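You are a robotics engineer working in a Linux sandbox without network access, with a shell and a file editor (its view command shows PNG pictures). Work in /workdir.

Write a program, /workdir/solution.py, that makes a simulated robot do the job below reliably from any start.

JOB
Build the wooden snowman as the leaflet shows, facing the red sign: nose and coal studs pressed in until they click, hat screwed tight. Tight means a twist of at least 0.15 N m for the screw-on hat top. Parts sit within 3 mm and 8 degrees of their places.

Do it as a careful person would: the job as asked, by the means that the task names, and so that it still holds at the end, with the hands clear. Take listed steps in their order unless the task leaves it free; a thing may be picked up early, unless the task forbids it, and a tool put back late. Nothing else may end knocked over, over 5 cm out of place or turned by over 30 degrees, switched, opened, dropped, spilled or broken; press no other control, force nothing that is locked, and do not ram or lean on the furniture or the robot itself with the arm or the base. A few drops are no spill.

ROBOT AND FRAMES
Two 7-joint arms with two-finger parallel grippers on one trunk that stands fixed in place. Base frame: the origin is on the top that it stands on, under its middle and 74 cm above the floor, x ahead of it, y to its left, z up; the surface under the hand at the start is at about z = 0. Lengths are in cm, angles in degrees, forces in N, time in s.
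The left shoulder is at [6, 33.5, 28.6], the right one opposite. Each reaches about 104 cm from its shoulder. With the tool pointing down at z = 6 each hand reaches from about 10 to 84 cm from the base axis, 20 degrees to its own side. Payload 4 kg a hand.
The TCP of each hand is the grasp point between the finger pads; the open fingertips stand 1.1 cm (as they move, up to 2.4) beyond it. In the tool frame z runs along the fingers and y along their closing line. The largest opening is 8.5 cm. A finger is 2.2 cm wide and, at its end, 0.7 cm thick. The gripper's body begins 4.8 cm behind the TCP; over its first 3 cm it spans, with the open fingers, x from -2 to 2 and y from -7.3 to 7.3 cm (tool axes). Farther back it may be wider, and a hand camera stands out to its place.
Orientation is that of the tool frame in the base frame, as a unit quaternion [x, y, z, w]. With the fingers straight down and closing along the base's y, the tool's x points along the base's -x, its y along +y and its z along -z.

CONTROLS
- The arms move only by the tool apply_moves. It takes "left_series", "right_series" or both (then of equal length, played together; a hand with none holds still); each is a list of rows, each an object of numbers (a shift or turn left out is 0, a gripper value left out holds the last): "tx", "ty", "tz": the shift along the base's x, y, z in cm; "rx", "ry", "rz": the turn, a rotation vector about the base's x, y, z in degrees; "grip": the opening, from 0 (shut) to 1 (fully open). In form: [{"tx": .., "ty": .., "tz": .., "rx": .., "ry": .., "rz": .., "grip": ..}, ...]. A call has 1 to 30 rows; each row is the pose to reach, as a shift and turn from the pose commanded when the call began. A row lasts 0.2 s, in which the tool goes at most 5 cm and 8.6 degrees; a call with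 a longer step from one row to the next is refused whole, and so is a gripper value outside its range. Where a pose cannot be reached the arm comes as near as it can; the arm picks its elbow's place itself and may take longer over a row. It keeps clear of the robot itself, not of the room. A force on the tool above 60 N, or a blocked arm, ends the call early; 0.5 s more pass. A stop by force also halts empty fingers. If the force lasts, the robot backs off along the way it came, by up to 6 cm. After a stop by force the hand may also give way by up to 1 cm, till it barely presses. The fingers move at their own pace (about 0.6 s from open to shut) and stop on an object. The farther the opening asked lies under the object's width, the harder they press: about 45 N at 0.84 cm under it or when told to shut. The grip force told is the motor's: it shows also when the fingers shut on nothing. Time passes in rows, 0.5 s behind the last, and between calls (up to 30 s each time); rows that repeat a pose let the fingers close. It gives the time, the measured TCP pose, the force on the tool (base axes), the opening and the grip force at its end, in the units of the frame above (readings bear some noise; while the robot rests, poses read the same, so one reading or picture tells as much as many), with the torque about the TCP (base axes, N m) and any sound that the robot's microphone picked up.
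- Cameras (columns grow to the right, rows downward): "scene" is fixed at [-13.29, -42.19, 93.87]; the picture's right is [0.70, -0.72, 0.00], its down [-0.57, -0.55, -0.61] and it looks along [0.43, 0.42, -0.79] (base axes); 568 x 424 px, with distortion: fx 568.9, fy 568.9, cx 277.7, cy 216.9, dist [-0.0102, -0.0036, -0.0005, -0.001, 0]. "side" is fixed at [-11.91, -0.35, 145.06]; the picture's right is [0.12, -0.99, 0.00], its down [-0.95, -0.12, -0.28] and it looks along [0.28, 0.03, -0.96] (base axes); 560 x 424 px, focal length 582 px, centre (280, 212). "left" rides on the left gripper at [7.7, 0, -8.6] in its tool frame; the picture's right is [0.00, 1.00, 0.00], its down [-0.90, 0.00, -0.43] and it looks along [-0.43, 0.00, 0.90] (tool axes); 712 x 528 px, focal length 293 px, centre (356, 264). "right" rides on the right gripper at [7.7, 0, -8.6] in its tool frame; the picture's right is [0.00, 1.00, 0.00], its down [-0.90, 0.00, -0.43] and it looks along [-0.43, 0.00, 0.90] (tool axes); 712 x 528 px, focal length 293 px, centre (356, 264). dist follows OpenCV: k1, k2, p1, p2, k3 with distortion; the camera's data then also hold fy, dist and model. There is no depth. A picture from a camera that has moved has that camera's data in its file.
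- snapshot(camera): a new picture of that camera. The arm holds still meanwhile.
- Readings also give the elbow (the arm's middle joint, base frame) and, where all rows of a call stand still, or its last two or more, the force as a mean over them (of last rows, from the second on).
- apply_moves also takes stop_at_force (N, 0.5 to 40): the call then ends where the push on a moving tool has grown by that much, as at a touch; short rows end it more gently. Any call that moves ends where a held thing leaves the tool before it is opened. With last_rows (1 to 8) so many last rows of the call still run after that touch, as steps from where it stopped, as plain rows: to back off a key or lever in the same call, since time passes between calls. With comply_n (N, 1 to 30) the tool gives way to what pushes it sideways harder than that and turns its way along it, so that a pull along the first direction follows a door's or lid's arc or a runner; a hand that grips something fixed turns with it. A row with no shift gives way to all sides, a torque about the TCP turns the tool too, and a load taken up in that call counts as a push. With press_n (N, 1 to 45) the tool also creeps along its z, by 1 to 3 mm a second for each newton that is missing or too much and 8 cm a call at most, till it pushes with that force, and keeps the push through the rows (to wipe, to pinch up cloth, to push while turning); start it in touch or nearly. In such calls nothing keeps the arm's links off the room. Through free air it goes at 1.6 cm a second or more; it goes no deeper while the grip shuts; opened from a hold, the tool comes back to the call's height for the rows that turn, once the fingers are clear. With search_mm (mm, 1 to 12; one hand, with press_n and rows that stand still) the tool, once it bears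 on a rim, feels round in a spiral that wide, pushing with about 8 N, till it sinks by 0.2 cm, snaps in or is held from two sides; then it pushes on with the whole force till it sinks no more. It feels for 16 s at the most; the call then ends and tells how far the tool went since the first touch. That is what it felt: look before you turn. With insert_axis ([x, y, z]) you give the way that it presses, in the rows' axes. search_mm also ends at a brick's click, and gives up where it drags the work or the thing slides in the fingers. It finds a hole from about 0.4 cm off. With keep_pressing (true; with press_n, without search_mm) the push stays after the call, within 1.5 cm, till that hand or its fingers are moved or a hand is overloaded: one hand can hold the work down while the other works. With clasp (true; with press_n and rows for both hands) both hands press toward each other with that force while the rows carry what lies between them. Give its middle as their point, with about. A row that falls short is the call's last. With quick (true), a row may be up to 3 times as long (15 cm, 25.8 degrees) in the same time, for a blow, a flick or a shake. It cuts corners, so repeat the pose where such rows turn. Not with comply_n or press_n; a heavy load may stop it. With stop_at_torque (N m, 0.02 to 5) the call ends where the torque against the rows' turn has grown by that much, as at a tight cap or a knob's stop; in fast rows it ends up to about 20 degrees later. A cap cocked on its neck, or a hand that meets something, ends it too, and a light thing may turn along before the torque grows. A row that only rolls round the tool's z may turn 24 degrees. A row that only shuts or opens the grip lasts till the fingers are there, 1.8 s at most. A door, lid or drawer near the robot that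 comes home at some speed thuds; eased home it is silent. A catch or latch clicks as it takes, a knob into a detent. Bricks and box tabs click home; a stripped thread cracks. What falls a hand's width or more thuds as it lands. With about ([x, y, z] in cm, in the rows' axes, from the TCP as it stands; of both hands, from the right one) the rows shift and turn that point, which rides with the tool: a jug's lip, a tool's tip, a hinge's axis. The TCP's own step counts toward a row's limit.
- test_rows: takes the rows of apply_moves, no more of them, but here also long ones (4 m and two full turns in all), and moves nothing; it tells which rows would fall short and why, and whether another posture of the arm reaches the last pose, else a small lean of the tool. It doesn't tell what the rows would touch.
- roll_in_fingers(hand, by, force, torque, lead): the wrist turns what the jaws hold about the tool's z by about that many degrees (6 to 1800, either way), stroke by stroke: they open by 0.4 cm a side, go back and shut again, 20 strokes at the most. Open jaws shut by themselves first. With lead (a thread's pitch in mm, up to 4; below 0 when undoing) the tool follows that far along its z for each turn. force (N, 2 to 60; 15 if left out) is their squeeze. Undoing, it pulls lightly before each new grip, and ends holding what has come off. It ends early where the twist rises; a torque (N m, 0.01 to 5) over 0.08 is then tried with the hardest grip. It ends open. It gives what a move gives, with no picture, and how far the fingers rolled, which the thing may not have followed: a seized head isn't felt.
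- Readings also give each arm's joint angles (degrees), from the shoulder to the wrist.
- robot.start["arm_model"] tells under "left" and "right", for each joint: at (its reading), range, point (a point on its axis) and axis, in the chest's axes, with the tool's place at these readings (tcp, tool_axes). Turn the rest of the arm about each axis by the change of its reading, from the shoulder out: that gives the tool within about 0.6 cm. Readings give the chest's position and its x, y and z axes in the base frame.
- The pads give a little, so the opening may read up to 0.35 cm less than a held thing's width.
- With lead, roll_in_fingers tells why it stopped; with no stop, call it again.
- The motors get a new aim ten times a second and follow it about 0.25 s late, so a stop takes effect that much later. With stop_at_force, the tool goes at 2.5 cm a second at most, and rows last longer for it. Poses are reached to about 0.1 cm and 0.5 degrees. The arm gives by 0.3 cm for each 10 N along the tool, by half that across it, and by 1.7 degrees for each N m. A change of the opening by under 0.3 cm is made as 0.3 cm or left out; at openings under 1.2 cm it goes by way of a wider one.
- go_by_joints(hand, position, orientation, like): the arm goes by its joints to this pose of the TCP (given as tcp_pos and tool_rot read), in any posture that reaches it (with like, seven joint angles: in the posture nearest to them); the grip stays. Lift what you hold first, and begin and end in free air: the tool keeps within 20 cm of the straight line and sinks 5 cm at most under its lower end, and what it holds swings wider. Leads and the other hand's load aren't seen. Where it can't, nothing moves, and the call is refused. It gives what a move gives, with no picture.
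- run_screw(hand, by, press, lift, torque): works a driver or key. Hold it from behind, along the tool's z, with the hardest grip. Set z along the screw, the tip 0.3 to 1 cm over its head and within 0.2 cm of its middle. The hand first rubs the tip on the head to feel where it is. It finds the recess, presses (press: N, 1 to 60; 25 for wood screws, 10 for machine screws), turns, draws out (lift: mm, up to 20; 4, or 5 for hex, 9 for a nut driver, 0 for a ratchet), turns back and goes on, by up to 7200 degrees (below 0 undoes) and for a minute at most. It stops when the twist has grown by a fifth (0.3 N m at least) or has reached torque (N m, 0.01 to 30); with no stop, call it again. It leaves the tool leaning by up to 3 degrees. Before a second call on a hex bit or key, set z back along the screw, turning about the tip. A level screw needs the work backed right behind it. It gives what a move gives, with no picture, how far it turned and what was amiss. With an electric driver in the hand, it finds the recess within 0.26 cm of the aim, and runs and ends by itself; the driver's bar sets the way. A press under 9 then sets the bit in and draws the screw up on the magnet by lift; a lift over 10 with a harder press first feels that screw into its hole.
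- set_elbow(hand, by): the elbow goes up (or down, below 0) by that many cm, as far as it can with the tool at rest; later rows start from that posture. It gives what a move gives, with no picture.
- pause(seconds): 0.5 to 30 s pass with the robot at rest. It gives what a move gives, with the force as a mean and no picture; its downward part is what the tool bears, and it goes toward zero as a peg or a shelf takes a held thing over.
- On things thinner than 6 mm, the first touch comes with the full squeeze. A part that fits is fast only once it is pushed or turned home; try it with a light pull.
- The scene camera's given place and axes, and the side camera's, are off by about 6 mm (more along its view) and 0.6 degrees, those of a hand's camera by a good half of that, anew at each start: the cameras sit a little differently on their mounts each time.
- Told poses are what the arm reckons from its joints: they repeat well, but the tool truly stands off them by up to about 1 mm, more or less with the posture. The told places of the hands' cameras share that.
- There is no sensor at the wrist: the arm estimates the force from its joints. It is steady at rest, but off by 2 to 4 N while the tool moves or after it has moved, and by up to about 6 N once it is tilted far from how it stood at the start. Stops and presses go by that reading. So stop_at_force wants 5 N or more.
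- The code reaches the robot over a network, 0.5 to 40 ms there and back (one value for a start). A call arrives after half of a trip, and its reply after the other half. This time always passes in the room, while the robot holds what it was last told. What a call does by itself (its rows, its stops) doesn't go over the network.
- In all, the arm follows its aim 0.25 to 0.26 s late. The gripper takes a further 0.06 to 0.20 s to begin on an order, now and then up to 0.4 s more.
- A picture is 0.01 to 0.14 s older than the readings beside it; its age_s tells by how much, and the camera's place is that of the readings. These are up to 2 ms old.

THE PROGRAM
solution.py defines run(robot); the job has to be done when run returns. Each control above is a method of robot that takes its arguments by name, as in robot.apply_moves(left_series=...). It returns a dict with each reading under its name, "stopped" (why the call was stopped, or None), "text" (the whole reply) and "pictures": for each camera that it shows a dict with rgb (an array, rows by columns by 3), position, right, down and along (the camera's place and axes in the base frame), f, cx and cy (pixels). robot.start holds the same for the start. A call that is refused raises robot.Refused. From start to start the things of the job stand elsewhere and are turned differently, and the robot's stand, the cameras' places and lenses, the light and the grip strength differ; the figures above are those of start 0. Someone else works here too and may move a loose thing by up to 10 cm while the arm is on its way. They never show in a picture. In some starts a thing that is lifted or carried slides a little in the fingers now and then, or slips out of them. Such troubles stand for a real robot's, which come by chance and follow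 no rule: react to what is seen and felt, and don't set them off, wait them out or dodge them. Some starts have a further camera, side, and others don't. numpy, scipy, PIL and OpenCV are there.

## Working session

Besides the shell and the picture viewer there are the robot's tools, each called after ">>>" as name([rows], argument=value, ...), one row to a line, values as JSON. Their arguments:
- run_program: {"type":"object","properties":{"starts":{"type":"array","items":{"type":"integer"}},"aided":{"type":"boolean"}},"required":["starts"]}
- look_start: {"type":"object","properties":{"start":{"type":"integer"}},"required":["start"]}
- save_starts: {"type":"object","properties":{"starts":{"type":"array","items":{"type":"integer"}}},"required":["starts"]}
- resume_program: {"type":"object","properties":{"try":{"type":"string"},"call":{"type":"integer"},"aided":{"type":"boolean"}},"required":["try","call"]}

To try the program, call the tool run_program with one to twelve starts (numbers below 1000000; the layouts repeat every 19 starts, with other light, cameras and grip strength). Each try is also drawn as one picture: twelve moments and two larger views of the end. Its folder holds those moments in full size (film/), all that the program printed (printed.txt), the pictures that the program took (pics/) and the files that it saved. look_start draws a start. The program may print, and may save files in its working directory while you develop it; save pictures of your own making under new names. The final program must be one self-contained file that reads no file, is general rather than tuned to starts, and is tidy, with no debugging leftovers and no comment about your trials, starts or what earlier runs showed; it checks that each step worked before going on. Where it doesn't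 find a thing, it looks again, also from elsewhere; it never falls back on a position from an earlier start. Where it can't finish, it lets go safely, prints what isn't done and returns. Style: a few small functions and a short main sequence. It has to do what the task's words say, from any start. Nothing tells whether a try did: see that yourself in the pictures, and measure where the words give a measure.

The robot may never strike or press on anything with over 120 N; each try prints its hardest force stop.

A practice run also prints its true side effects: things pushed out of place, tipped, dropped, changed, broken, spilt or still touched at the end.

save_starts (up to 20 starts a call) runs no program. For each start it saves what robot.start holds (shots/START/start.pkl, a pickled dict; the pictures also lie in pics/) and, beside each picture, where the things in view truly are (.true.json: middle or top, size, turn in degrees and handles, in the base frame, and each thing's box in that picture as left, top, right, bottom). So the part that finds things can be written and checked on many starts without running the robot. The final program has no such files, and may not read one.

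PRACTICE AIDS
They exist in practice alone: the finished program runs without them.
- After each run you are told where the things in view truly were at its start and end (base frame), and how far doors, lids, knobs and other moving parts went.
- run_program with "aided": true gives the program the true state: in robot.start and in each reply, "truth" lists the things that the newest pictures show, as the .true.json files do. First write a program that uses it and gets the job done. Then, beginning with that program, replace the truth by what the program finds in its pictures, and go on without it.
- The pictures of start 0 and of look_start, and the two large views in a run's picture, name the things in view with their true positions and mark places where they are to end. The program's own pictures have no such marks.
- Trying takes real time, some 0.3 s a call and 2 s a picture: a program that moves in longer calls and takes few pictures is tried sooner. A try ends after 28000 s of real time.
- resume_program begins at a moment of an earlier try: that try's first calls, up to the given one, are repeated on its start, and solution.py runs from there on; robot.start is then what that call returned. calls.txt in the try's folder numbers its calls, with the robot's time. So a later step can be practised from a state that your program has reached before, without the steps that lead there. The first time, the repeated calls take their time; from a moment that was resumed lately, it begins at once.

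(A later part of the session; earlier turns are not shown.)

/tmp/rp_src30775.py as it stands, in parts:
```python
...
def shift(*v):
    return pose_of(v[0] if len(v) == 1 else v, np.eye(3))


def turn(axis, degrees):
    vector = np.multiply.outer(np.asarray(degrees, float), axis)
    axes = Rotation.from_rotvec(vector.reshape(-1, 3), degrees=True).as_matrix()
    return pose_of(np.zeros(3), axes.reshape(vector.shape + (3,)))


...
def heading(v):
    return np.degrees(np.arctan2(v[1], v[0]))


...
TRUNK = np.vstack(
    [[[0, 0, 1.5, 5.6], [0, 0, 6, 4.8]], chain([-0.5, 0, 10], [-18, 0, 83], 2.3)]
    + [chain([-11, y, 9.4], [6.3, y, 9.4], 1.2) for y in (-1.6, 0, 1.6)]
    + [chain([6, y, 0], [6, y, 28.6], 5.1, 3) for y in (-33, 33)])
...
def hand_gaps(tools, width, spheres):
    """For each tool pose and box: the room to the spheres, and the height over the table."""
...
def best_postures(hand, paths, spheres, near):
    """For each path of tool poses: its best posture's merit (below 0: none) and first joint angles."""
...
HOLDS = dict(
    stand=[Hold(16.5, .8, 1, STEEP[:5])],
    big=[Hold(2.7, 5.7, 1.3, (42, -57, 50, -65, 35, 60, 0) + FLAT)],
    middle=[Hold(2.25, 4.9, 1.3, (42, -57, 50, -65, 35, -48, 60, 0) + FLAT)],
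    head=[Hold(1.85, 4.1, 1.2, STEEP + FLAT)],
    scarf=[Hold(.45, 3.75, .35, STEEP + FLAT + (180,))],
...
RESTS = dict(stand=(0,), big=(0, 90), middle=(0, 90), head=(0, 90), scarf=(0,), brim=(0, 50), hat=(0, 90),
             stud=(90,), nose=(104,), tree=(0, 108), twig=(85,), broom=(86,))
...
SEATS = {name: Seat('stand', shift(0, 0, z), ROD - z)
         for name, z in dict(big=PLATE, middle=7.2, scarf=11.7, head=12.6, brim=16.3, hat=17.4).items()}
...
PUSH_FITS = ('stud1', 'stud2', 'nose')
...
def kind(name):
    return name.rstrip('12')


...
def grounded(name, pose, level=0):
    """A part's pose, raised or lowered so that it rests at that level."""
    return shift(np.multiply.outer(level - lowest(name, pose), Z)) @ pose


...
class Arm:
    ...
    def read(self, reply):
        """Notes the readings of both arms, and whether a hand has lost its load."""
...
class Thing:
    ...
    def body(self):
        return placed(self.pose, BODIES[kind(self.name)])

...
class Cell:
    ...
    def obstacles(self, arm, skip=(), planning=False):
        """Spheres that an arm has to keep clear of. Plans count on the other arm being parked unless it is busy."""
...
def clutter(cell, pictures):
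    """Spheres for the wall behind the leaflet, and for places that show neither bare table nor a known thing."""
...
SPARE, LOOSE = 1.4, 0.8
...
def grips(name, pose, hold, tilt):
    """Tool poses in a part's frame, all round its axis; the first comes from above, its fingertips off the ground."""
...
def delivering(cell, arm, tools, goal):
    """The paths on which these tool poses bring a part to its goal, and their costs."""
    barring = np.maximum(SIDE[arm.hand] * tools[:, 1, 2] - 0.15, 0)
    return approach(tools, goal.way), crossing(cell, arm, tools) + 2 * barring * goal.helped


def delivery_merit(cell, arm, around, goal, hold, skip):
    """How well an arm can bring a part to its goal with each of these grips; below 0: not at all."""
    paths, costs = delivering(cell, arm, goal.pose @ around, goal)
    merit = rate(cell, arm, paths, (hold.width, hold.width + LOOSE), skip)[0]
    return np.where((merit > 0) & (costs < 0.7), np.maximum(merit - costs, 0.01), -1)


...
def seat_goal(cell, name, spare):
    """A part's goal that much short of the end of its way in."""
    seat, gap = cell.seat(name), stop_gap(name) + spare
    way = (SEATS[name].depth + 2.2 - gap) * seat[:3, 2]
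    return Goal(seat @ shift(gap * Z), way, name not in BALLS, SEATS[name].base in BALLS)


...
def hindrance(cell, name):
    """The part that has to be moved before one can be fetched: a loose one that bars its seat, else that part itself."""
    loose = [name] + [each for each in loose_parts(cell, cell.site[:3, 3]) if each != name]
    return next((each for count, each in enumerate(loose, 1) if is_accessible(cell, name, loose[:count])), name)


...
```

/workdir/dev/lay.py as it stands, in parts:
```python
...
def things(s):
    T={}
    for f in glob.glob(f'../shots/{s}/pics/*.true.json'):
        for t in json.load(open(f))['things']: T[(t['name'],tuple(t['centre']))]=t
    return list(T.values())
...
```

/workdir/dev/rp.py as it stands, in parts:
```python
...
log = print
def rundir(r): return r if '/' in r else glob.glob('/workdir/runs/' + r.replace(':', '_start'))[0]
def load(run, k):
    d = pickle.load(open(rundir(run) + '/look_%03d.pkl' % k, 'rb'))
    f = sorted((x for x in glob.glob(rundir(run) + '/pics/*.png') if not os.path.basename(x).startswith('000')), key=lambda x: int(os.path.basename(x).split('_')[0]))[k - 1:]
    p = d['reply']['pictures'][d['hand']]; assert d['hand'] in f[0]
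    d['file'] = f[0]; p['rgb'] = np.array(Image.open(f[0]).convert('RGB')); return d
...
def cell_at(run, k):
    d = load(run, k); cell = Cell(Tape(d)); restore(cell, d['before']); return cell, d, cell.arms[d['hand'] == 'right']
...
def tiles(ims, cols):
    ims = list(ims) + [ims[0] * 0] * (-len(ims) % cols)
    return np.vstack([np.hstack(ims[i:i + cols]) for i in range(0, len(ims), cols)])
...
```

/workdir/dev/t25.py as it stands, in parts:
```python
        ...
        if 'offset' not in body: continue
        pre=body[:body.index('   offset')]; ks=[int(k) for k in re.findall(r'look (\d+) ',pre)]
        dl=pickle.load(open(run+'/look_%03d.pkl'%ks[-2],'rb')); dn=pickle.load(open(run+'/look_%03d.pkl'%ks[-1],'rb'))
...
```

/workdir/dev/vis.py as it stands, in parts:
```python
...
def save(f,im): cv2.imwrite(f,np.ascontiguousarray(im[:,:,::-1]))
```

```bash
cd /workdir; for s in 312 313 314 317 318 319 320 321 322 323; do echo == $s; cat runs/026_start$s/printed.txt | head -30; tail -1 runs/026_start$s/log.txt; done
```

```text
== 312
stud1: the part slipped out of the fingers
stud2: the stud could not be gripped as it lay
nose: the nose did not go in
nose: the nose has shifted in the fingers
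nose: the nose has shifted in the fingers
nose: the nose has shifted in the fingers
broom: the broom did not go in
broom: the broom did not go in
broom: the broom did not go in
broom: there is no way to put the broom down
broom: there is no way to put the broom down
broom: there is no way to put the broom down
broom: there is no way to put the broom down
broom: there is no way to put the broom down
broom: there is no way to put the broom down
broom: there is no way to put the broom down
there is no way to put the broom down
there is no way to put the broom down
there is no way to put the broom down
there is no way to put the broom down
not done: broom, tree, twig1, twig2
cpu 234.24686205700002 real 3423.829050064087
== 313
stud2: the fingers missed the stud
stud2: not where it should be: stud2
stud2: the stud is not in sight
stud2: the stud is not in sight
stud2: the stud is not in sight
stud2: the stud is not in sight
stud2: the stud is not in sight
stud2: the stud is not in sight
stud2: the stud is not in sight
stud2: the stud is not in sight
not done: stud2, nose, broom, tree, twig1, twig2
cpu 150.09860246099998 real 2496.623548746109
== 314
stud2: the stud did not go in
stud2: not where it should be: hat
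hat: not where it should be: stand, brim, twig1, stud1
stand: not where it should be: twig2
hat: the hat is not in sight
big: not where it should be: stud1
stud1: the stud is not in sight
stud1: the stud is not in sight
stud1: the stud is not in sight
big: there is no way to turn the big ball
big: there is no way to turn the big ball
big: there is no way to turn the big ball
big: there is no way to turn the big ball
big: there is no way to turn the big ball
big: there is no way to turn the big ball
big: there is no way to turn the big ball
big: there is no way to turn the big ball
big: there is no way to turn the big ball
not done: big, middle, head, hat, stud1, stud2, nose, broom, tree, twig1, twig2
cpu 186.10817009899998 real 2915.611065864563
== 317
nose: the nose did not click
nose: the nose did not click
the snowman is built
cpu 123.289236321 real 2876.552211523056
== 318
stud1: not where it should be: stud1
stud1: the stud is not in sight
stud1: the stud is not in sight
stud1: the stud is not in sight
stud1: the stud is not in sight
stud1: the stud is not in sight
stud1: the stud is not in sight
stud1: the stud is not in sight
stud1: the stud is not in sight
stud1: the stud is not in sight
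not done: stud1, stud2, nose, broom, tree, twig1, twig2
cpu 161.188378277 real 2613.6004118919373
== 319
stand: the stand is not in sight
the snowman is built
cpu 143.13929773 real 3014.131316423416
== 320
stud1: the stud could not be gripped as it lay
the snowman is built
cpu 154.905220814 real 3121.2927656173706
== 321
big: the part slipped out of the fingers
big: the big is not in sight
big: the big did not go in
middle: the middle has shifted in the fingers
brim: the fingers missed the brim
nose: not where it should be: nose
nose: the nose could not be gripped as it lay
nose: the nose did not go in
stand: not where it should be: broom
the snowman is built
cpu 212.892984128 real 3826.351101398468
== 322
tree: there is no free way for the left arm
the snowman is built
cpu 139.74367031900002 real 2834.849501848221
== 323
stand: not where it should be: stand
the snowman is built
cpu 166.93309805200002 real 3185.222747325897
```

```bash
cd /workdir/dev; export OMP_NUM_THREADS=1; ls ../runs/026_start315/look_* | wc -l; grep -n 'look ' ../runs/026_start315/log.txt | sed -n 1,12p; cat > t26.py <<'EOF'
from rp import *
import re
L=open(rundir('026:315')+'/log.txt').read(); k=int(re.findall(r'look (\d+) ',L[:L.index('>> fetch stud1')])[-1])
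cell,d,arm=cell_at('026:315',k)
print({n:t.pose[:3,3] for n,t in cell.things.items()}); print(heading(cell.things['stand'].pose[:,0]), heading(cell.site[:,0]), cell.site[:3,3]); print(cell.clutter[:,:2].tolist())
for a in cell.arms: a.way_out=None
name='stud1'
hold, goal, pose = HOLDS[kind(name)][0], seat_goal(cell, name, 0.1), grounded(name, turn(Y, RESTS[kind(name)][0]))
arounds = [around for tilt in hold.tilts if (around := grips(name, pose, hold, tilt)) is not None]
for skip in (['stud1'],['stud1','stud2'],['stud1','stud2','nose'],list(SEATS)[6:]):
  print(skip,[[delivery_merit(cell, arm, around, goal, hold, skip).max().round(2) for around in arounds] for arm in cell.arms])
print(hindrance(cell,name))
for n in ('stud1','stud2'):
  p=cell.things[n].pose; print(p)
  for tilt in hold.tilts:
    around=grips(n,p,hold,tilt); print(tilt, None if around is None else around[0][:3,3], [delivery_merit(cell, arm, around, goal, hold, [n,'stud1']).max().round(2) for arm in cell.arms])
EOF
python t26.py
```

```text
96
3:   way to look there left -0.43 z [ 0.  0. -1.] x [-1.  0. -0.]
12:[9] look 1 left
13:   way to look there left -0.58 z [-0.22  0.13 -0.97] x [-0.84  0.48  0.26]
16:[12] look 2 left
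17:   way to look there left -0.48 z [ 0.  0. -1.] x [-0.97 -0.26 -0.  ]
20:[15] look 3 left
21:   way to look there right -0.52 z [ 0.  0. -1.] x [-1.  0. -0.]
28:[22] look 4 right
29:   way to look there right -0.57 z [-0.22  0.13 -0.97] x [-0.84  0.48  0.26]
32:[25] look 5 right
33:   way to look there right -0.48 z [ 0. -0. -1.] x [-0.97  0.26 -0.  ]
36:[28] look 6 right
{'stand': array([25.91, 14.01,  0.01]), 'board': array([ 39.17, -13.43,   0.  ]), 'leaflet': array([51.97, 10.07,  0.  ]), 'big': array([26.  , 14.03,  1.81]), 'middle': array([25.91, 14.04,  7.21]), 'head': array([25.91, 14.07, 12.61]), 'brim': array([25.89, 14.07, 16.31]), 'scarf': array([25.9 , 14.01, 11.71]), 'hat': array([25.91, 14.05, 17.41]), 'tree': array([37.09,  2.39,  0.  ]), 'broom': array([ 41.47, -21.55,   0.4 ]), 'twig1': array([42.37, -5.59,  0.4 ]), 'twig2': array([ 42.09, -10.58,   0.4 ]), 'nose': array([ 18.26, -13.65,   1.02]), 'stud1': array([21.22,  0.44,  0.69]), 'stud2': array([ 41.48, -29.47,   0.93])}
-160.09355520581633 -160.00000000000003 [26. 14.  0.]
[[14.0, -72.0], [30.0, -72.0], [34.0, -72.0], [38.0, -72.0], [42.0, -72.0], [46.0, -72.0], [50.0, -72.0], [54.0, -72.0], [58.0, -72.0], [62.0, -72.0], [14.0, -68.0], [18.0, -68.0], [22.0, -68.0], [26.0, -68.0], [30.0, -68.0], [34.0, -68.0], [38.0, -68.0], [42.0, -68.0], [46.0, -68.0], [50.0, -68.0], [54.0, -68.0], [58.0, -68.0], [62.0, -68.0], [14.0, -64.0], [18.0, -64.0], [22.0, -64.0], [26.0, -64.0], [30.0, -64.0], [34.0, -64.0], [38.0, -64.0], [42.0, -64.0], [46.0, -64.0], [50.0, -64.0], [54.0, -64.0], [58.0, -64.0], [62.0, -64.0], [14.0, -60.0], [18.0, -60.0], [22.0, -60.0], [26.0, -60.0], [30.0, -60.0], [34.0, -60.0], [38.0, -60.0], [42.0, -60.0], [46.0, -60.0], [50.0, -60.0], [54.0, -60.0], [58.0, -60.0], [62.0, -60.0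], [14.0, -56.0], [18.0, -56.0], [22.0, -56.0], [26.0, -56.0], [30.0, -56.0], [34.0, -56.0], [38.0, -56.0], [42.0, -56.0], [46.0, -56.0], [50.0, -56.0], [54.0, -56.0], [58.0, -56.0], [14.0, -52.0], [18.0, -52.0], [22.0, -52.0], [26.0, -52.0], [30.0, -52.0], [34.0, -52.0], [38.0, -52.0], [42.0, -52.0], [46.0, -52.0], [50.0, -52.0], [54.0, -52.0], [66.0, 64.0], [1070.0303247274512, 10.732557180879237]]
['stud1'] [[np.float64(-1.0), np.float64(-1.0)], [np.float64(-1.0), np.float64(-1.0)]]
['stud1', 'stud2'] [[np.float64(-1.0), np.float64(-1.0)], [np.float64(-1.0), np.float64(-1.0)]]
['stud1', 'stud2', 'nose'] [[np.float64(-1.0), np.float64(-1.0)], [np.float64(-1.0), np.float64(-1.0)]]
['stud1', 'stud2', 'nose', 'broom', 'tree', 'twig1', 'twig2'] [[np.float64(-1.0), np.float64(-1.0)], [np.float64(-1.0), np.float64(-1.0)]]
stud1
[[-0.01  0.01 -1.   21.22]
 [-0.   -1.   -0.01  0.44]
 [-1.    0.    0.01  0.69]
 [ 0.    0.    0.    1.  ]]
-90 [-1.88  0.    2.31] [np.float64(-1.0), np.float64(-1.0)]
90 [-1.88  0.    2.31] [np.float64(-1.0), np.float64(-1.0)]
[[  0.09   0.15  -0.99  41.48]
 [  0.01  -0.99  -0.15 -29.47]
 [ -1.     0.    -0.09   0.93]
 [  0.     0.     0.     1.  ]]
-90 [-1.93  0.    2.13] [np.float64(-1.0), np.float64(-1.0)]
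90 [-1.93  0.    2.13] [np.float64(-1.0), np.float64(-1.0)]
```

```bash
cd /workdir/dev; export OMP_NUM_THREADS=1; cat >> t26.py <<'EOF'
stand=cell.things['stand']; s0=stand.local
skip=list(SEATS)[6:]
for x in (25.5,25.9,26,26.5,27,28,29,30,32):
  for yaw in (190,200,210):
    stand.local=shift(x,14,0)@turn(Z,yaw); out=[]
    for name in PUSH_FITS:
      hold, goal, pose = HOLDS[kind(name)][0], seat_goal(cell, name, 0.1), grounded(name, turn(Y, RESTS[kind(name)][0]))
      arounds = [around for tilt in hold.tilts if (around := grips(name, pose, hold, tilt)) is not None]
      out.append([float(max(delivery_merit(cell, arm, around, goal, hold, skip).max().round(2) for around in arounds)) for arm in cell.arms])
    print(x,yaw,out)
EOF
python t26.py | tail -27
```

```text
25.5 190 [[-1.0, -1.0], [-1.0, 0.57], [-1.0, 0.57]]
25.5 200 [[-1.0, -1.0], [-1.0, 0.77], [-1.0, 0.58]]
25.5 210 [[-1.0, -1.0], [-1.0, 0.78], [-1.0, 0.58]]
25.9 190 [[-1.0, -1.0], [-1.0, 0.58], [-1.0, 0.57]]
25.9 200 [[-1.0, -1.0], [-1.0, 0.78], [-1.0, 0.58]]
25.9 210 [[-1.0, -1.0], [-1.0, 0.78], [-1.0, 0.58]]
26 190 [[-1.0, -1.0], [-1.0, 0.59], [-1.0, 0.57]]
26 200 [[-1.0, -1.0], [-1.0, 0.78], [-1.0, 0.58]]
26 210 [[-1.0, -1.0], [-1.0, 0.78], [-1.0, 0.58]]
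26.5 190 [[-1.0, -1.0], [-1.0, 0.62], [-1.0, 0.57]]
26.5 200 [[-1.0, -1.0], [-1.0, 0.78], [-1.0, 0.58]]
26.5 210 [[-1.0, -1.0], [-1.0, 0.78], [-1.0, 0.58]]
27 190 [[-1.0, -1.0], [-1.0, 0.65], [-1.0, 0.57]]
27 200 [[-1.0, -1.0], [-1.0, 0.78], [-1.0, 0.58]]
27 210 [[-1.0, -1.0], [-1.0, 0.78], [-1.0, 0.58]]
28 190 [[-1.0, -1.0], [-1.0, 0.72], [0.24, 0.57]]
28 200 [[-1.0, -1.0], [-1.0, 0.78], [-1.0, 0.58]]
28 210 [[-1.0, -1.0], [-1.0, 0.78], [-1.0, 0.58]]
29 190 [[-1.0, -1.0], [-1.0, 0.77], [0.31, 0.57]]
29 200 [[-1.0, -1.0], [-1.0, 0.78], [-1.0, 0.58]]
29 210 [[-1.0, -1.0], [-1.0, 0.78], [-1.0, 0.54]]
30 190 [[-1.0, -1.0], [-1.0, 0.77], [0.37, 0.57]]
30 200 [[-1.0, -1.0], [-1.0, 0.78], [-1.0, 0.58]]
30 210 [[-1.0, -1.0], [-1.0, 0.78], [-1.0, 0.54]]
32 190 [[-1.0, -1.0], [0.4, 0.77], [0.51, 0.58]]
32 200 [[-1.0, -1.0], [-1.0, 0.78], [-1.0, 0.58]]
32 210 [[-1.0, -1.0], [-1.0, 0.78], [-1.0, 0.39]]
```

```bash
cd /workdir/dev; export OMP_NUM_THREADS=1; cat > t27.py <<'EOF'
from rp import *
import re
L=open(rundir('026:315')+'/log.txt').read(); k=int(re.findall(r'look (\d+) ',L[:L.index('>> fetch stud1')])[-1])
cell,d,arm=cell_at('026:315',k)
for a in cell.arms: a.way_out=None
print(cell.ghosts.keys(), cell.things['board'].pose)
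name='stud1'; skip=list(SEATS)[6:]
hold, goal, pose = HOLDS[kind(name)][0], seat_goal(cell, name, 0.1), grounded(name, turn(Y, RESTS[kind(name)][0]))
around=grips(name,pose,hold,-90); arm=cell.arms[1]
paths,costs=delivering(cell,arm,goal.pose@around,goal)
for i in range(len(paths)):
    t=paths[i]; 
    if t[-1][1,2]<.5: continue
    out=[]
    for n,s in [(n,th.body()) for n,th in cell.things.items() if n not in skip]+[('trunk',TRUNK),('clutter',cell.clutter)]:
        r=np.min([hand_gaps(t,w,s)[0].min(0) for w in (hold.width,hold.width+LOOSE)],0)
        if r.min()<.3: out.append((n,int(r.argmin()),float(r.min().round(2))))
    h=hand_gaps(t,2.2,TRUNK)[1].min(0)
    print(i,t[-1][:3,2],t[-1][:3,0],'cost %.2f'%costs[i],out,'h',h.argmin(),h.min().round(2), best_postures(arm.hand,t[None],cell.obstacles(arm,skip,True),arm.joints)[0])
EOF
python t27.py; sed -n 1,60p ../runs/026_start315/log.txt | cut -c1-200 | tail -22
```

```text
dict_keys([]) [[ -0.06   1.     0.    39.17]
 [ -1.    -0.06   0.   -13.43]
 [  0.     0.     1.     0.  ]
 [  0.     0.     0.     1.  ]]
29 [-0.19  0.58  0.79] [-0.95 -0.31 -0.  ] cost 0.03 [('stand', 3, -0.99)] h 14 -27.58 [-1.]
30 [-0.22  0.67  0.71] [-0.95 -0.31 -0.  ] cost 0.00 [('stand', 3, -0.99)] h 14 -24.74 [-1.]
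31 [-0.25  0.75  0.61] [-0.95 -0.31 -0.  ] cost 0.00 [('stand', 3, -0.99)] h 14 -21.51 [-1.]
32 [-0.27  0.82  0.5 ] [-0.95 -0.31 -0.  ] cost 0.00 [('stand', 5, -0.99)] h 14 -17.93 [-1.]
33 [-0.29  0.88  0.38] [-0.95 -0.31 -0.  ] cost 0.00 [('stand', 5, -0.99)] h 14 -14.07 [-1.]
34 [-0.3   0.92  0.26] [-0.95 -0.31 -0.  ] cost 0.00 [('stand', 5, -0.99), ('board', 14, -1.32)] h 14 -10.0 [-1.]
35 [-0.31  0.94  0.13] [-0.95 -0.31 -0.  ] cost 0.00 [('stand', 5, -0.99), ('board', 14, -4.3)] h 14 -5.78 [0.16]
36 [-0.31  0.95 -0.  ] [-0.95 -0.31 -0.  ] cost 0.00 [('stand', 5, -0.99), ('board', 14, -2.62)] h 8 -1.69 [0.39]
37 [-0.31  0.94 -0.13] [-0.95 -0.31 -0.  ] cost 0.00 [('stand', 5, -0.99)] h 8 -0.76 [0.66]
38 [-0.3   0.92 -0.26] [-0.95 -0.31 -0.  ] cost 0.00 [('stand', 7, -0.95)] h 8 0.26 [0.81]
39 [-0.29  0.88 -0.38] [-0.95 -0.31 -0.  ] cost 0.00 [('stand', 7, -0.36)] h 8 1.35 [0.81]
40 [-0.27  0.82 -0.5 ] [-0.95 -0.31 -0.  ] cost 0.00 [('middle', 4, 0.22)] h 7 2.24 [0.7]
41 [-0.25  0.75 -0.61] [-0.95 -0.31 -0.  ] cost 0.00 [('middle', 4, 0.18)] h 3 2.57 [0.75]
42 [-0.22  0.67 -0.71] [-0.95 -0.31 -0.  ] cost 0.00 [('middle', 6, 0.07)] h 3 2.79 [0.85]
43 [-0.19  0.58 -0.79] [-0.95 -0.31 -0.  ] cost 0.03 [('middle', 6, -0.06), ('head', 8, 0.28)] h 1 2.95 [0.87]
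   locate leaflet 14.4
   locate big 6.8
   locate middle 5.8
   locate head 4.3
   locate middle 5.9
   locate head 4.3
   locate head 4.3
   locate brim 5.0 2.1 -0.9 -1.1
   locate scarf 7.2 3.0
   locate hat 5.7 4.0
   locate tree 6.3 2.6 2.1
   locate broom 3.8 0.5
   locate twig1 4.0 -0.4
   locate twig2 3.9 -0.5
   locate nose 4.4 3.9 0.8
   locate stud1 4.5 3.1 1.4
   locate stud2 1.8 1.6 0.7
>> search stud2
   way to look there right 0.95 z [ 0.18 -0.18 -0.97] x [-0.68  0.68 -0.26]
[29] 85s go_by r [ 37.15 -14.65  24.75] F [ 0.6 -1.5 -0.3] w 8.53 [ 40   9   3 109  10  59 105] dq 3   
[30] 87s go_by r [ 41.13 -29.21  17.8 ] F [ 2.  -0.2  0. ] w 8.53 [ 16  12  -2 123  21  40 102] dq 1   
[31] look 7 right
```

```bash
cd /workdir/dev; export OMP_NUM_THREADS=1; grep -v '^\[[0-9]*\] [0-9]*s' ../runs/026_start316/log.txt | grep -v 'see leaflet' | sed -n '55,135p' | cut -c1-170; ls ../runs/026_start316/look_* | tail -1
```

```text
     see stand * 1 0.62 0.01 250 0.92
     err stand[ 0.05  0.08 -0.  ]-0 stud2[ 0.04  0.05 -0.05]-4
>> put_down stand
   way to put the stand down right 0.84 z [-0.  0. -1.] x [-0.98 -0.22  0.  ]
   way to look there right 0.87 z [ 0.  0. -1.] x [-1.  0. -0.]
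[68] look 10 right stand
     see stand * 1 0.96 0.00 274 0.95
     err stand[-0.09  0.12  0.01]-0
>> fetch big
>> face big
   way to look there right 0.56 z [ 0.26  0.   -0.97] x [-0.97  0.   -0.26]
[73] look 11 right big
     see big * 1 0.88 0.07 83 1.00
     err big[-0.06 -0.04  0.  ]-5
   orient big 1.15 0.87 [0.34 0.49 0.  ]
   plan big [36.87 29.97  0.  ] [31.82  7.04  1.96] ('right', 0.89, 'h', 2.7, 'tilt 42', 'cam', 'low') 0.6s
>> take big
   way to the big right 0.89 z [-0.31  0.6  -0.74] x [ 0.34 -0.66 -0.67]
[79] look 12 right big
     see big * 1 0.80 0.16 94 0.90
     err big[-0.03 -0.04 -0.  ]-0
>> insert big
   way to the place of the big right 0.96 z [-0.45  0.5  -0.74] x [ 0.5  -0.55 -0.67]
!! insert the part slipped out of the fingers
>> search big
   way to look there left 0.88 z [ 0.18 -0.18 -0.97] x [-0.68  0.68 -0.26]
[99] look 13 left
   way to look there left 1.02 z [ 0.13  0.22 -0.97] x [-0.48 -0.84 -0.26]
[102] look 14 left
   locate big 2.3 -0.6
>> fetch big
>> face big
   way to look there left 0.8 z [ 0.71  0.   -0.71] x [-0.71  0.   -0.71]
[107] look 15 left big
     refit big 0.33
     see big * 1 0.83 0.11 86 0.19
   locate big 0.8
   locate big 0.8
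   locate big 0.8
!! face not where it should be: big
>> search big
>> survey
   way to look there left 0.92 z [ 0.  0. -1.] x [-0.97 -0.26 -0.  ]
[112] look 16 left
   way to look there left 0.76 z [-0.18  0.18 -0.97] x [-0.68  0.68  0.26]
[117] look 17 left
   way to look there left 0.91 z [ 0. -0. -1.] x [-0.5   0.87 -0.  ]
[120] look 18 left
   way to look there right 0.9 z [ 0.13 -0.22 -0.97] x [ 0.48 -0.84  0.26]
[127] look 19 right
   way to look there right 0.79 z [-0.25 -0.07 -0.97] x [-0.93 -0.25  0.26]
[132] look 20 right
   way to look there right 0.92 z [ 0.  0. -1.] x [-0.97 -0.26 -0.  ]
[135] look 21 right
   locate big 3.7
>> fetch big
>> face big
   way to look there left 0.75 z [ 0.68 -0.18 -0.71] x [-0.68  0.18 -0.71]
[144] look 22 left big
     see big * 1 0.91 0.04 85 0.96
     err big[ 0.14 -0.01 -0.2 ]99
   orient big 0.00 0.00 [0. 0. 0.]
   way to look there left -0.6 z [-0.07  0.25 -0.97] x [ 0.25 -0.93 -0.26]
[151] look 23 left big
     see big * 1 0.83 0.01 47 1.00
     err big[-0.1   0.02 -0.01]-102
   orient big 0.06 0.05 [0.06 0.   0.  ]
   way to look there left 0.28 z [-0. -0. -1.] x [ 0.97  0.26 -0.  ]
   tree search
[154] look 24 left big
     see big * 1 0.91 0.01 110 0.86
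     err big[-0.04 -0.02  0.04]-150
   orient big 0.38 0.38 [0.   0.39 0.  ]
   way to look there left -1.51 z [ 0.43 -0.25 -0.87] x [ 0.75 -0.43  0.5 ]
   tree search
[157] look 25 left big
     see big * 1 0.98 0.00 81 1.00
     err big[-0.04 -0.08 -0.  ]5
   orient big 0.87 0.76 [0.81 0.   0.06]
   plan big [67.07 25.21  3.97] [31.9   6.96  1.96] None 0.1s
>> set_aside big
../runs/026_start316/look_037.pkl
```

```bash
cd /workdir/dev; export OMP_NUM_THREADS=1; cat > t28.py <<'EOF'
from rp import *
cell,d,arm=cell_at('026:316',37)
for a in cell.arms: a.way_out=None
print({n:t.pose[:3,3] for n,t in cell.things.items() if n in ('big','leaflet','board')}); print(cell.things['big'].pose, heading(cell.things['leaflet'].pose[:,0])); print([c for c in cell.clutter.tolist() if c[1]>0], cell.ghosts.keys())
ims=[load('026:316',k)['reply']['pictures'] for k in (22,23,24,25)]
vis.save('/tmp/a.png',tiles([list(i.values())[0]['rgb'] for i in ims],2))
EOF
python t28.py
```

```text
{'board': array([ 42.15, -24.91,  -0.  ]), 'leaflet': array([51.84, -0.21,  0.  ]), 'big': array([68.16, 28.91,  4.58])}
[[ 0.1   0.77 -0.63 68.16]
 [ 0.74 -0.48 -0.46 28.91]
 [-0.66 -0.42 -0.62  4.58]
 [ 0.    0.    0.    1.  ]] -94.15199860982263
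[[66.0, 40.0, 4.0, 4.0], [66.0, 48.0, 4.0, 4.0], [14.0, 60.0, 4.0, 4.0], [18.0, 60.0, 4.0, 4.0], [22.0, 60.0, 4.0, 4.0], [26.0, 60.0, 4.0, 4.0], [30.0, 60.0, 4.0, 4.0], [34.0, 60.0, 4.0, 4.0], [38.0, 60.0, 4.0, 4.0], [42.0, 60.0, 4.0, 4.0], [46.0, 60.0, 4.0, 4.0], [50.0, 60.0, 4.0, 4.0], [54.0, 60.0, 4.0, 4.0], [18.0, 64.0, 4.0, 4.0], [22.0, 64.0, 4.0, 4.0], [26.0, 64.0, 4.0, 4.0], [30.0, 64.0, 4.0, 4.0], [34.0, 64.0, 4.0, 4.0], [38.0, 64.0, 4.0, 4.0], [42.0, 64.0, 4.0, 4.0], [46.0, 64.0, 4.0, 4.0], [50.0, 64.0, 4.0, 4.0], [54.0, 64.0, 4.0, 4.0], [58.0, 64.0, 4.0, 4.0], [22.0, 68.0, 4.0, 4.0], [26.0, 68.0, 4.0, 4.0], [30.0, 68.0, 4.0, 4.0], [34.0, 68.0, 4.0, 4.0], [38.0, 68.0, 4.0, 4.0], [42.0, 68.0, 4.0, 4.0], [46.0, 68.0, 4.0, 4.0], [50.0, 68.0, 4.0, 4.0], [54.0, 68.0, 4.0, 4.0], [58.0, 68.0, 4.0, 4.0], [62.0, 68.0, 4.0, 4.0], [26.0, 72.0, 4.0, 4.0], [30.0, 72.0, 4.0, 4.0], [34.0, 72.0, 4.0, 4.0], [38.0, 72.0, 4.0, 4.0], [42.0, 72.0, 4.0, 4.0], [46.0, 72.0, 4.0, 4.0], [50.0, 72.0, 4.0, 4.0], [54.0, 72.0, 4.0, 4.0], [58.0, 72.0, 4.0, 4.0], [62.0, 72.0, 4.0, 4.0]] dict_keys([])
```

View /tmp/a.png

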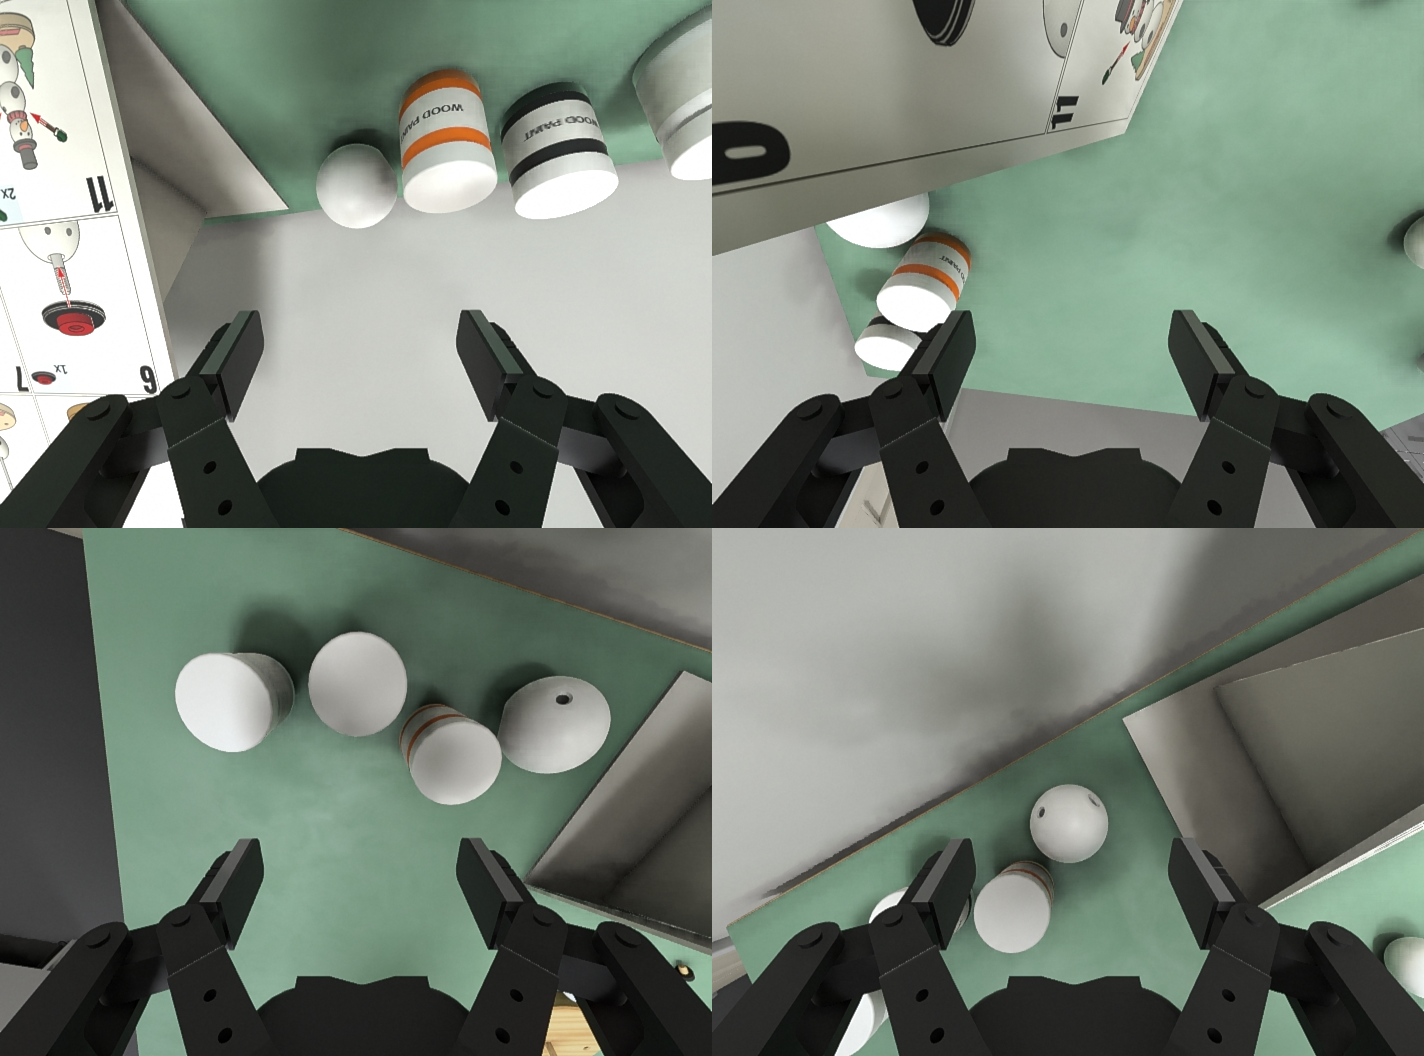

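```bash
cd /workdir/runs; awk '/>> insert nose/{f=1} f' 026_start317/log.txt | grep -v 'go_by' | grep -v 'see leaflet' | sed -n '22,100p' | cut -c1-190
```

```text
     err head[0.04 0.05 0.05]-0 nose*[-0.03 -0.03 -0.06]-1
[594] look 100 right
     err nose*[ 0.04 -0.07 -0.02]-1
[595] 1215s apply r [28.29 12.99 14.99] F [-2.5  2.   0. ] w 1.24 [  27   54   -2  117  -91   73 -103]    
[596] 1216s apply r [29.12 13.27 14.93] F [-6.1 -1.1  1.4] w 1.24 [  26   54   -2  115  -90   74 -104] {'stop_at_force': 8}   
[597] 1217s apply r [29.22 13.34 14.99] F [-7.9 -2.4  2.6] w 1.24 [  26   54   -2  115  -90   74 -104] {'press_n': 9}   
[598] look 101 left
     err nose*[ 0.11 -0.1   0.1 ]-1
   offset [-0.04 -0.12  0.29] 0.5
[599] 1220s apply r [29.14 13.26 14.97] F [-2.3  1.9  2.4] w 2.01 [  26   54   -2  115  -90   74 -104]    
[600] 1221s apply r [26.81 12.22 15.05] F [-1.7  2.6  2.3] w 2.01 [ 26  54  -3 120 -92  74 -99]    
[601] 1222s apply l [36.26 21.75  4.47] F [ 0.1 -0.6 -3.9] w 0.0 [-22  55 -21 105 -18  59 147]    
[602] 1223s apply l [38.21 24.09  7.46] F [-1.8 -0.4 -4.8] w 0.0 [-24  53 -21 100 -17  66 146]    
[603] look 102 right nose
     see nose * 1 0.77 0.00 42 0.64
     err nose[ 0.33 -0.15  0.1 ]-1
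>> click_in nose
   way to press the nose in right 0.66 z [-0.31  0.94 -0.14] x [-0.04  0.13  0.99]
   tree search
[613] 1253s apply r [32.64  9.19 15.43] F [-3.5  1.6  1.3] w 8.53 [ 17  58  -3 117  90 -79  -5]    
[614] look 103 right nose
     see nose * 1 0.77 0.06 46 0.76
     err nose[ 0.34 -0.13  0.11]-2
[615] 1255s apply r [32.33 10.03 15.28] F [-1.4  2.7  0.6] w 8.53 [ 18  58  -4 117  88 -78  -5]    
[616] 1257s apply r [30.78 14.74 14.66] F [-2.1  0.1  0.7] w 8.53 [ 24  60  -6 116  82 -76  -4] {'stop_at_force': 12}   
[617] 1258s apply r [30.86 14.73 14.64] F [-3.4  1.2  1.7] w 8.53 [ 24  60  -6 115  83 -76  -5]    
[618] 1260s apply r [30.8  14.72 14.64] F [-3.5  1.4  2.4] w 7.19 [ 24  60  -6 115  83 -76  -5]    
[619] 1265s apply r [30.79 14.64 14.62] F [-2.   1.2 -0.1] w 7.19 [ 24  59  -6 115  83 -76  -5]    
[620] 1271s apply r [30.9  14.68 14.67] F [-1.7 -0.9  1.9] w 7.16 [ 24  59  -6 115  83 -76  -6]    
[621] 1272s apply r [30.91 14.68 14.67] F [-2.3  2.6  1.8] w 8.53 [ 24  59  -6 115  83 -76  -5]    
[622] 1274s apply r [32.66  9.12 15.43] F [-3.3  2.   1. ] w 8.53 [ 18  58  -3 117  90 -80  -6]    
[623] look 104 right nose
     see nose * 1 0.75 0.11 46 0.63
     err nose[ 0.35 -0.15  0.11]-0
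!! click_in the nose did not click
>> click_in nose
   way to press the nose in right 0.71 z [-0.32  0.94 -0.14] x [-0.04  0.13  0.99]
[624] look 105 right nose
     see nose * 1 0.85 0.00 46 0.96
     err nose[ 0.31 -0.1   0.18]-5
[625] 1276s apply r [32.5  10.17 15.32] F [-2.4  2.3  3.6] w 8.53 [ 19  58  -4 116  89 -79  -6]    
[626] 1278s apply r [31.01 14.69 14.7 ] F [-2.4  2.3  0.9] w 8.53 [ 23  59  -7 114  84 -75  -6] {'stop_at_force': 12}   
[627] 1279s apply r [31.03 14.68 14.71] F [-2.5  1.5  1.8] w 8.53 [ 23  60  -7 114  84 -76  -6]    
[628] 1280s apply r [30.93 14.65 14.7 ] F [-5.2 -0.9  2.4] w 7.16 [ 23  60  -7 114  84 -76  -6]    
[629] 1286s apply r [30.95 14.64 14.7 ] F [-3.8 -1.7  4.2] w 7.16 [ 24  60  -6 114  84 -76  -6]    
[630] 1292s apply r [30.97 14.67 14.71] F [-3.7 -0.2  3.2] w 7.13 [ 24  60  -6 114  84 -76  -6]    
[631] 1293s apply r [31.05 14.64 14.6 ] F [-0.9  2.   2.4] w 8.53 [ 24  60  -6 114  84 -76  -6]    
[632] 1295s apply r [32.88  9.08 15.58] F [-2.1  2.9  1.7] w 8.53 [ 17  58  -3 116  91 -80  -6]    
[633] look 106 right nose
     see nose * 1 0.82 0.00 45 0.96
     err nose[ 0.18 -0.07  0.09]-3
!! click_in the nose did not click
>> click_in nose
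   way to press the nose in right 0.79 z [-0.3   0.91 -0.28] x [-0.08  0.26  0.96]
[636] look 107 right nose
     see nose * 1 0.81 0.01 45 0.96
     err nose[ 0.17 -0.02  0.1 ]-3
[637] 1299s apply r [32.37 10.32 16.09] F [-2.9  2.3  1.7] w 8.53 [ 20  50  -4 118  89 -71 -12]    
[638] 1302s apply r [30.91 14.92 14.74] F [-2.   1.8  2. ] w 8.53 [ 26  53  -6 117  82 -68 -10] {'stop_at_force': 12}   
[639] 1302s apply r [30.92 14.91 14.74] F [-1.9  1.8  2. ] w 8.53 [ 26  53  -6 117  82 -68 -10]    
[640] 1304s apply r [30.88 14.89 14.77] F [-5.5  0.6  1.4] w 7.13 [ 26  53  -6 116  83 -68 -10]    
[641] 1310s apply r [30.91 14.87 14.78] F [-5.5  0.8  2.3] w 7.07 [ 26  53  -6 116  83 -68 -11]    
[642] 1315s apply r [31.03 14.87 14.82] F [-1.2  3.1  3.1] w 6.76 [ 26  53  -6 116  83 -68 -11]  {'heard': 'snap'}  
[643] 1316s apply r [31.01 14.88 14.77] F [-1.8  2.3 -0.3] w 8.53 [ 26  53  -6 116  83 -68 -11]    
[644] 1318s apply r [32.73  9.42 16.43] F [-2.1  1.5  0.7] w 8.53 [ 19  50  -3 118  91 -71 -12]    
[645] look 108 right nose
     see nose * 1 0.83 0.00 42 0.83
     err nose[ 0.12 -0.01  0.05]0
>> fetch broom
   plan broom [ 39.82 -14.67   0.4 ] [32.38 11.    0.56] ('right', 0.78, 'h', 7.8, 'tilt 20', 'cam', 'high') 1.2s
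>> take broom
   way to the broom right 0.78 z [-0.   -0.34 -0.94] x [-0.   -0.94  0.34]
[646] 1321s apply r [32.72  9.44 16.41] F [-2.   1.4  0.7] w 3.07 [ 19  50  -3 118  91 -71 -12]    
[654] look 109 right broom
     see broom * 1 0.68 0.00 29 0.93
     err broom[-0.08  0.23  0.  ]0
[655] 1337s apply r [ 39.87 -11.88  16.29] F [-1.8  0.9  0.4] w 3.07 [  43   31    0   97   16   67 -141]    
[656] 1341s apply r [ 39.83 -14.29   9.62] F [-0.7  2.3  1.4] w 3.07 [  42   36    2  104   17   54 -142] {'stop_at_force': 12}   
[657] 1342s apply r [ 39.83 -14.29   9.63] F [-2.8  4.   1.3] w 3.07 [  41   36    1  104   17   55 -142]    
```

```bash
cd /workdir/runs; grep -B32 -A12 'no free way' 026_start322/log.txt | grep -v 'see leaflet' | cut -c1-190; grep -h 'see stand' 026_*/log.txt | awk '{ if ($3!="*" && $3==1) print $4,$5,$6,$7}' | sort -k4 -n | head -40 | tr '\n' ';'
```

```text
[664] 1340s go_by r [54.19  9.56 22.33] F [ 1.6 -0.1  0.2] w 2.48 [ 51  30  24 100 113 -28 -52] dq 1   
[665] 1341s go_by r [38.93 11.15 28.48] F [ 3.1 -1.1  0.8] w 2.48 [ 61  13  18 110 135 -25 -54] dq 0   
[666] 1344s go_by r [53.46  4.5  33.29] F [ 3.2 -1.4  0.2] w 2.48 [ 46  13  11 112 100  -6 -43] dq 2   
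[667] 1346s go_by r [ 60.22 -12.78  30.76] F [ 2.6 -0.9  1.4] w 2.48 [ 33  13   7 113  66  13 -33] dq 1   
[668] 1349s go_by r [ 52.85 -26.17  22.99] F [2.7 0.4 0.7] w 2.48 [ 22  13   4 115  29  31 -21] dq 0   
[669] 1351s go_by r [ 39.51 -24.63  18.89] F [ 1.4 -0.5 -1. ] w 2.48 [  8  13  -2 116  -6  50 -10] dq 1   
[670] 1353s go_by r [ 28.27 -19.15  11.38] F [ 2.1  0.7 -4.2] w 2.48 [ 18  24  -2 123 -14  50 -24] dq 1   
[671] 1354s apply r [ 28.28 -19.15  11.38] F [ 2.1  0.8 -4.3] w 4.47 [ 18  24  -2 123 -14  50 -24]    
[672] look 114 right tree
     see tree * 1 0.95 0.03 68 0.78
     err tree[ 0.1   0.12 -0.05]0
[673] 1355s apply r [ 27.88 -19.17  10.44] F [ 1.7  0.2 -2. ] w 4.47 [ 17  25  -2 124 -14  48 -23]    
[674] 1359s apply r [ 25.56 -18.52   3.9 ] F [ 1.2  2.  -0.8] w 4.47 [ 18  35  -4 130 -18  33 -20] {'stop_at_force': 12}   
[675] 1360s apply r [ 25.66 -18.46   3.89] F [ 0.4  1.7 -0.9] w 4.47 [ 18  35  -5 130 -18  33 -20]    
[676] 1362s apply r [ 25.67 -18.45   3.89] F [ 0.4  1.8 -0.9] w 3.13 [ 18  35  -5 130 -18  33 -20]    
[677] 1363s apply r [ 25.62 -18.47   7.42] F [ 1.   1.4 -2.4] w 3.13 [ 18  29  -4 129 -16  40 -22]    
>> insert tree
   way to the place of the tree right 0.58 z [-0.01 -0.34 -0.94] x [ 0.01  0.94 -0.34]
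[678] 1366s go_by r [ 26.3  -17.93  13.05] F [ 1.1  1.  -2.2] w 3.13 [ 20  21  -1 124 -15  52 -24] dq 0   
[679] 1368s go_by r [ 25.99 -18.54  18.95] F [ 2.3 -1.  -1.8] w 3.13 [ 21  13   0 120 -13  64 -28] dq 0   
[680] 1369s go_by r [ 23.48 -12.95  19.16] F [ 2.6  0.9 -1. ] w 3.13 [ 32  14  -4 117 -12  64 -30] dq 0   
[681] 1370s go_by r [19.37 -7.72 19.39] F [ 1.7  1.1 -1.7] w 3.13 [ 44  16  -7 114 -11  65 -31] dq 0   
[682] 1371s go_by r [13.67 -3.46 19.61] F [ 1.7  1.3 -2.3] w 3.13 [ 54  19 -13 110  -9  66 -34] dq 2   
[683] 1372s go_by r [ 6.59 -0.5  19.86] F [ 0.7  0.8 -0.8] w 3.13 [ 66  20 -14 108  -9  66 -35] dq 0   
[684] 1374s go_by r [12.48  7.44 20.61] F [ 1.3  1.3 -1.9] w 3.13 [ 67  30 -10  88  -5  76 -21] dq 0   
[685] 1376s go_by r [18.94 13.41 20.38] F [ 0.8  1.1 -0.4] w 3.13 [67 40 -8 70  0 86 -7] dq 1   
[686] 1377s go_by r [25.18 17.56 19.67] F [ 2.1  0.9 -0.2] w 3.13 [68 51 -5 50  4 97  7] dq 1   
[687] 1379s go_by r [30.39 19.96 18.62] F [ 0.9  2.5 -1.2] w 3.13 [ 68  61  -1  31   8 107  21] dq 1   
[688] 1380s go_by r [30.53 19.59 13.19] F [ 1.1  0.3 -1.3] w 3.13 [68 62 -1 39  8 98 20] dq 1   
[689] 1381s go_by r [30.35 18.65  7.9 ] F [-0.1  2.3 -0.6] w 3.13 [68 63 -2 47  8 89 19] dq 1   
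   way to look there left -1.08 z [ 0.61  0.35 -0.71] x [-0.61 -0.35 -0.71]
   tree search
!! insert there is no free way for the left arm
>> insert tree
   way to the place of the tree right 0.69 z [-0.01 -0.34 -0.94] x [ 0.01  0.94 -0.34]
   way to look there left -0.98 z [-0.35 -0.35 -0.87] x [ 0.61  0.61 -0.5 ]
[690] 1394s go_by l [26.48 60.04 32.36] F [-0.5  0.4  0.6] w 0.0 [-60   8  -4  96  -3  81 -20] dq 1   
[691] 1396s go_by l [40.21 48.8  26.26] F [ 0.9  0.2 -0.9] w 0.0 [-43  18 -13  95  -6  75 -33] dq 1   
[692] 1398s go_by l [46.5  30.58 20.12] F [-0.4  1.2 -0.1] w 0.0 [-22  29 -19  94  -9  69 -45] dq 1   
[693] 1400s go_by l [42.68 10.49 14.6 ] F [ 1.   1.9 -0.8] w 0.0 [ -1  40 -23  94 -14  64 -56] dq 0   
[694] look 115 left stand
     see stand * 1 0.98 0.00 118 0.98
     err stand[ 0.06 -0.04  0.01]-1 tree*[-0.16 -0.07 -0.07]-1
[695] look 116 right
     err tree*[ 0.02 -0.11  0.1 ]0
0.00 1.00 192 0.00;0.00 0.39 191 0.04;0.02 0.38 178 0.04;0.01 0.40 221 0.05;0.79 0.00 149 0.06;0.02 0.30 185 0.08;0.02 0.30 187 0.08;0.02 0.31 181 0.08;0.04 0.20 147 0.08;0.74 0.02 184 0.08;0.02 0.29 195 0.09;0.03 0.20 200 0.09;0.42 0.30 182 0.09;0.52 0.29 191 0.09;0.02 0.30 182 0.10;0.03 0.49 273 0.10;0.04 0.20 162 0.10;0.01 0.42 219 0.11;0.02 0.30 179 0.11;0.04 0.20 163 0.11;0.01 0.32 164 0.13;0.02 0.28 195 0.13;0.07 0.28 133 0.13;0.86 0.00 167 0.13;0.96 0.00 140 0.13;0.97 0.00 127 0.13;0.03 0.20 200 0.14;0.01 0.29 147 0.15;0.01 0.31 168 0.15;0.03 0.25 210 0.15;0.87 0.00 125 0.15;0.03 0.17 166 0.16;0.04 0.30 118 0.16;0.96 0.00 134 0.16;0.98 0.00 114 0.16;0.96 0.00 132 0.17;0.97 0.00 123 0.17;0.02 0.24 137 0.18;0.74 0.01 154 0.18;0.96 0.00 127 0.18;
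```

```bash
cd /workdir/runs; python - <<'EOF'
import glob,re
for f in sorted(glob.glob('026_*/log.txt')+glob.glob('022_*/log.txt')):
    cur=None; step=None; out=[]
    for l in open(f):
        if l.startswith('>>'): step=l[3:].strip()
        m=re.match(r'\[\d+\] look (\d+) (\w+) ?(.*)',l)
        if m: cur=m.groups()
        m=re.match(r'\s+see stand (\*?) ?1 (\S+) (\S+) (\d+) (\S+)',l)
        if m and (float(m[5])<.3 or float(m[2])<.35) and cur[2]: out.append(f'{cur[0]}:{step}/{cur[2]}:{m[2]},{m[4]},{m[5]}')
    print(f[:12],len(out),out[:7])
EOF
```

```text
022_start300 0 []
022_start301 0 []
022_start302 0 []
022_start303 0 []
022_start304 1 ['17:take stand/stand:0.40,247,0.06']
022_start305 0 []
022_start306 0 []
022_start307 0 []
022_start308 0 []
022_start309 0 []
022_start310 0 []
022_start311 0 []
026_start312 3 ['83:take stud1/stud1:0.88,177,0.24', '120:insert nose/head:0.42,182,0.09', '135:hold_stand/nose:0.74,150,0.20']
026_start313 0 []
026_start314 27 ['91:insert stud2/middle:0.52,191,0.09', '106:face big/big:0.02,178,0.04', '121:face big/big:0.07,133,0.13', '122:face big/big:0.01,219,0.11', '123:face big/big:0.03,166,0.16', '124:face big/big:0.02,179,0.11', '125:face big/big:0.03,210,0.15']
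026_start315 0 []
026_start316 0 []
026_start317 0 []
026_start318 0 []
026_start319 0 []
026_start320 0 []
026_start321 0 []
026_start322 0 []
026_start323 1 ['14:put_down stand/stand:0.70,275,0.06']
```

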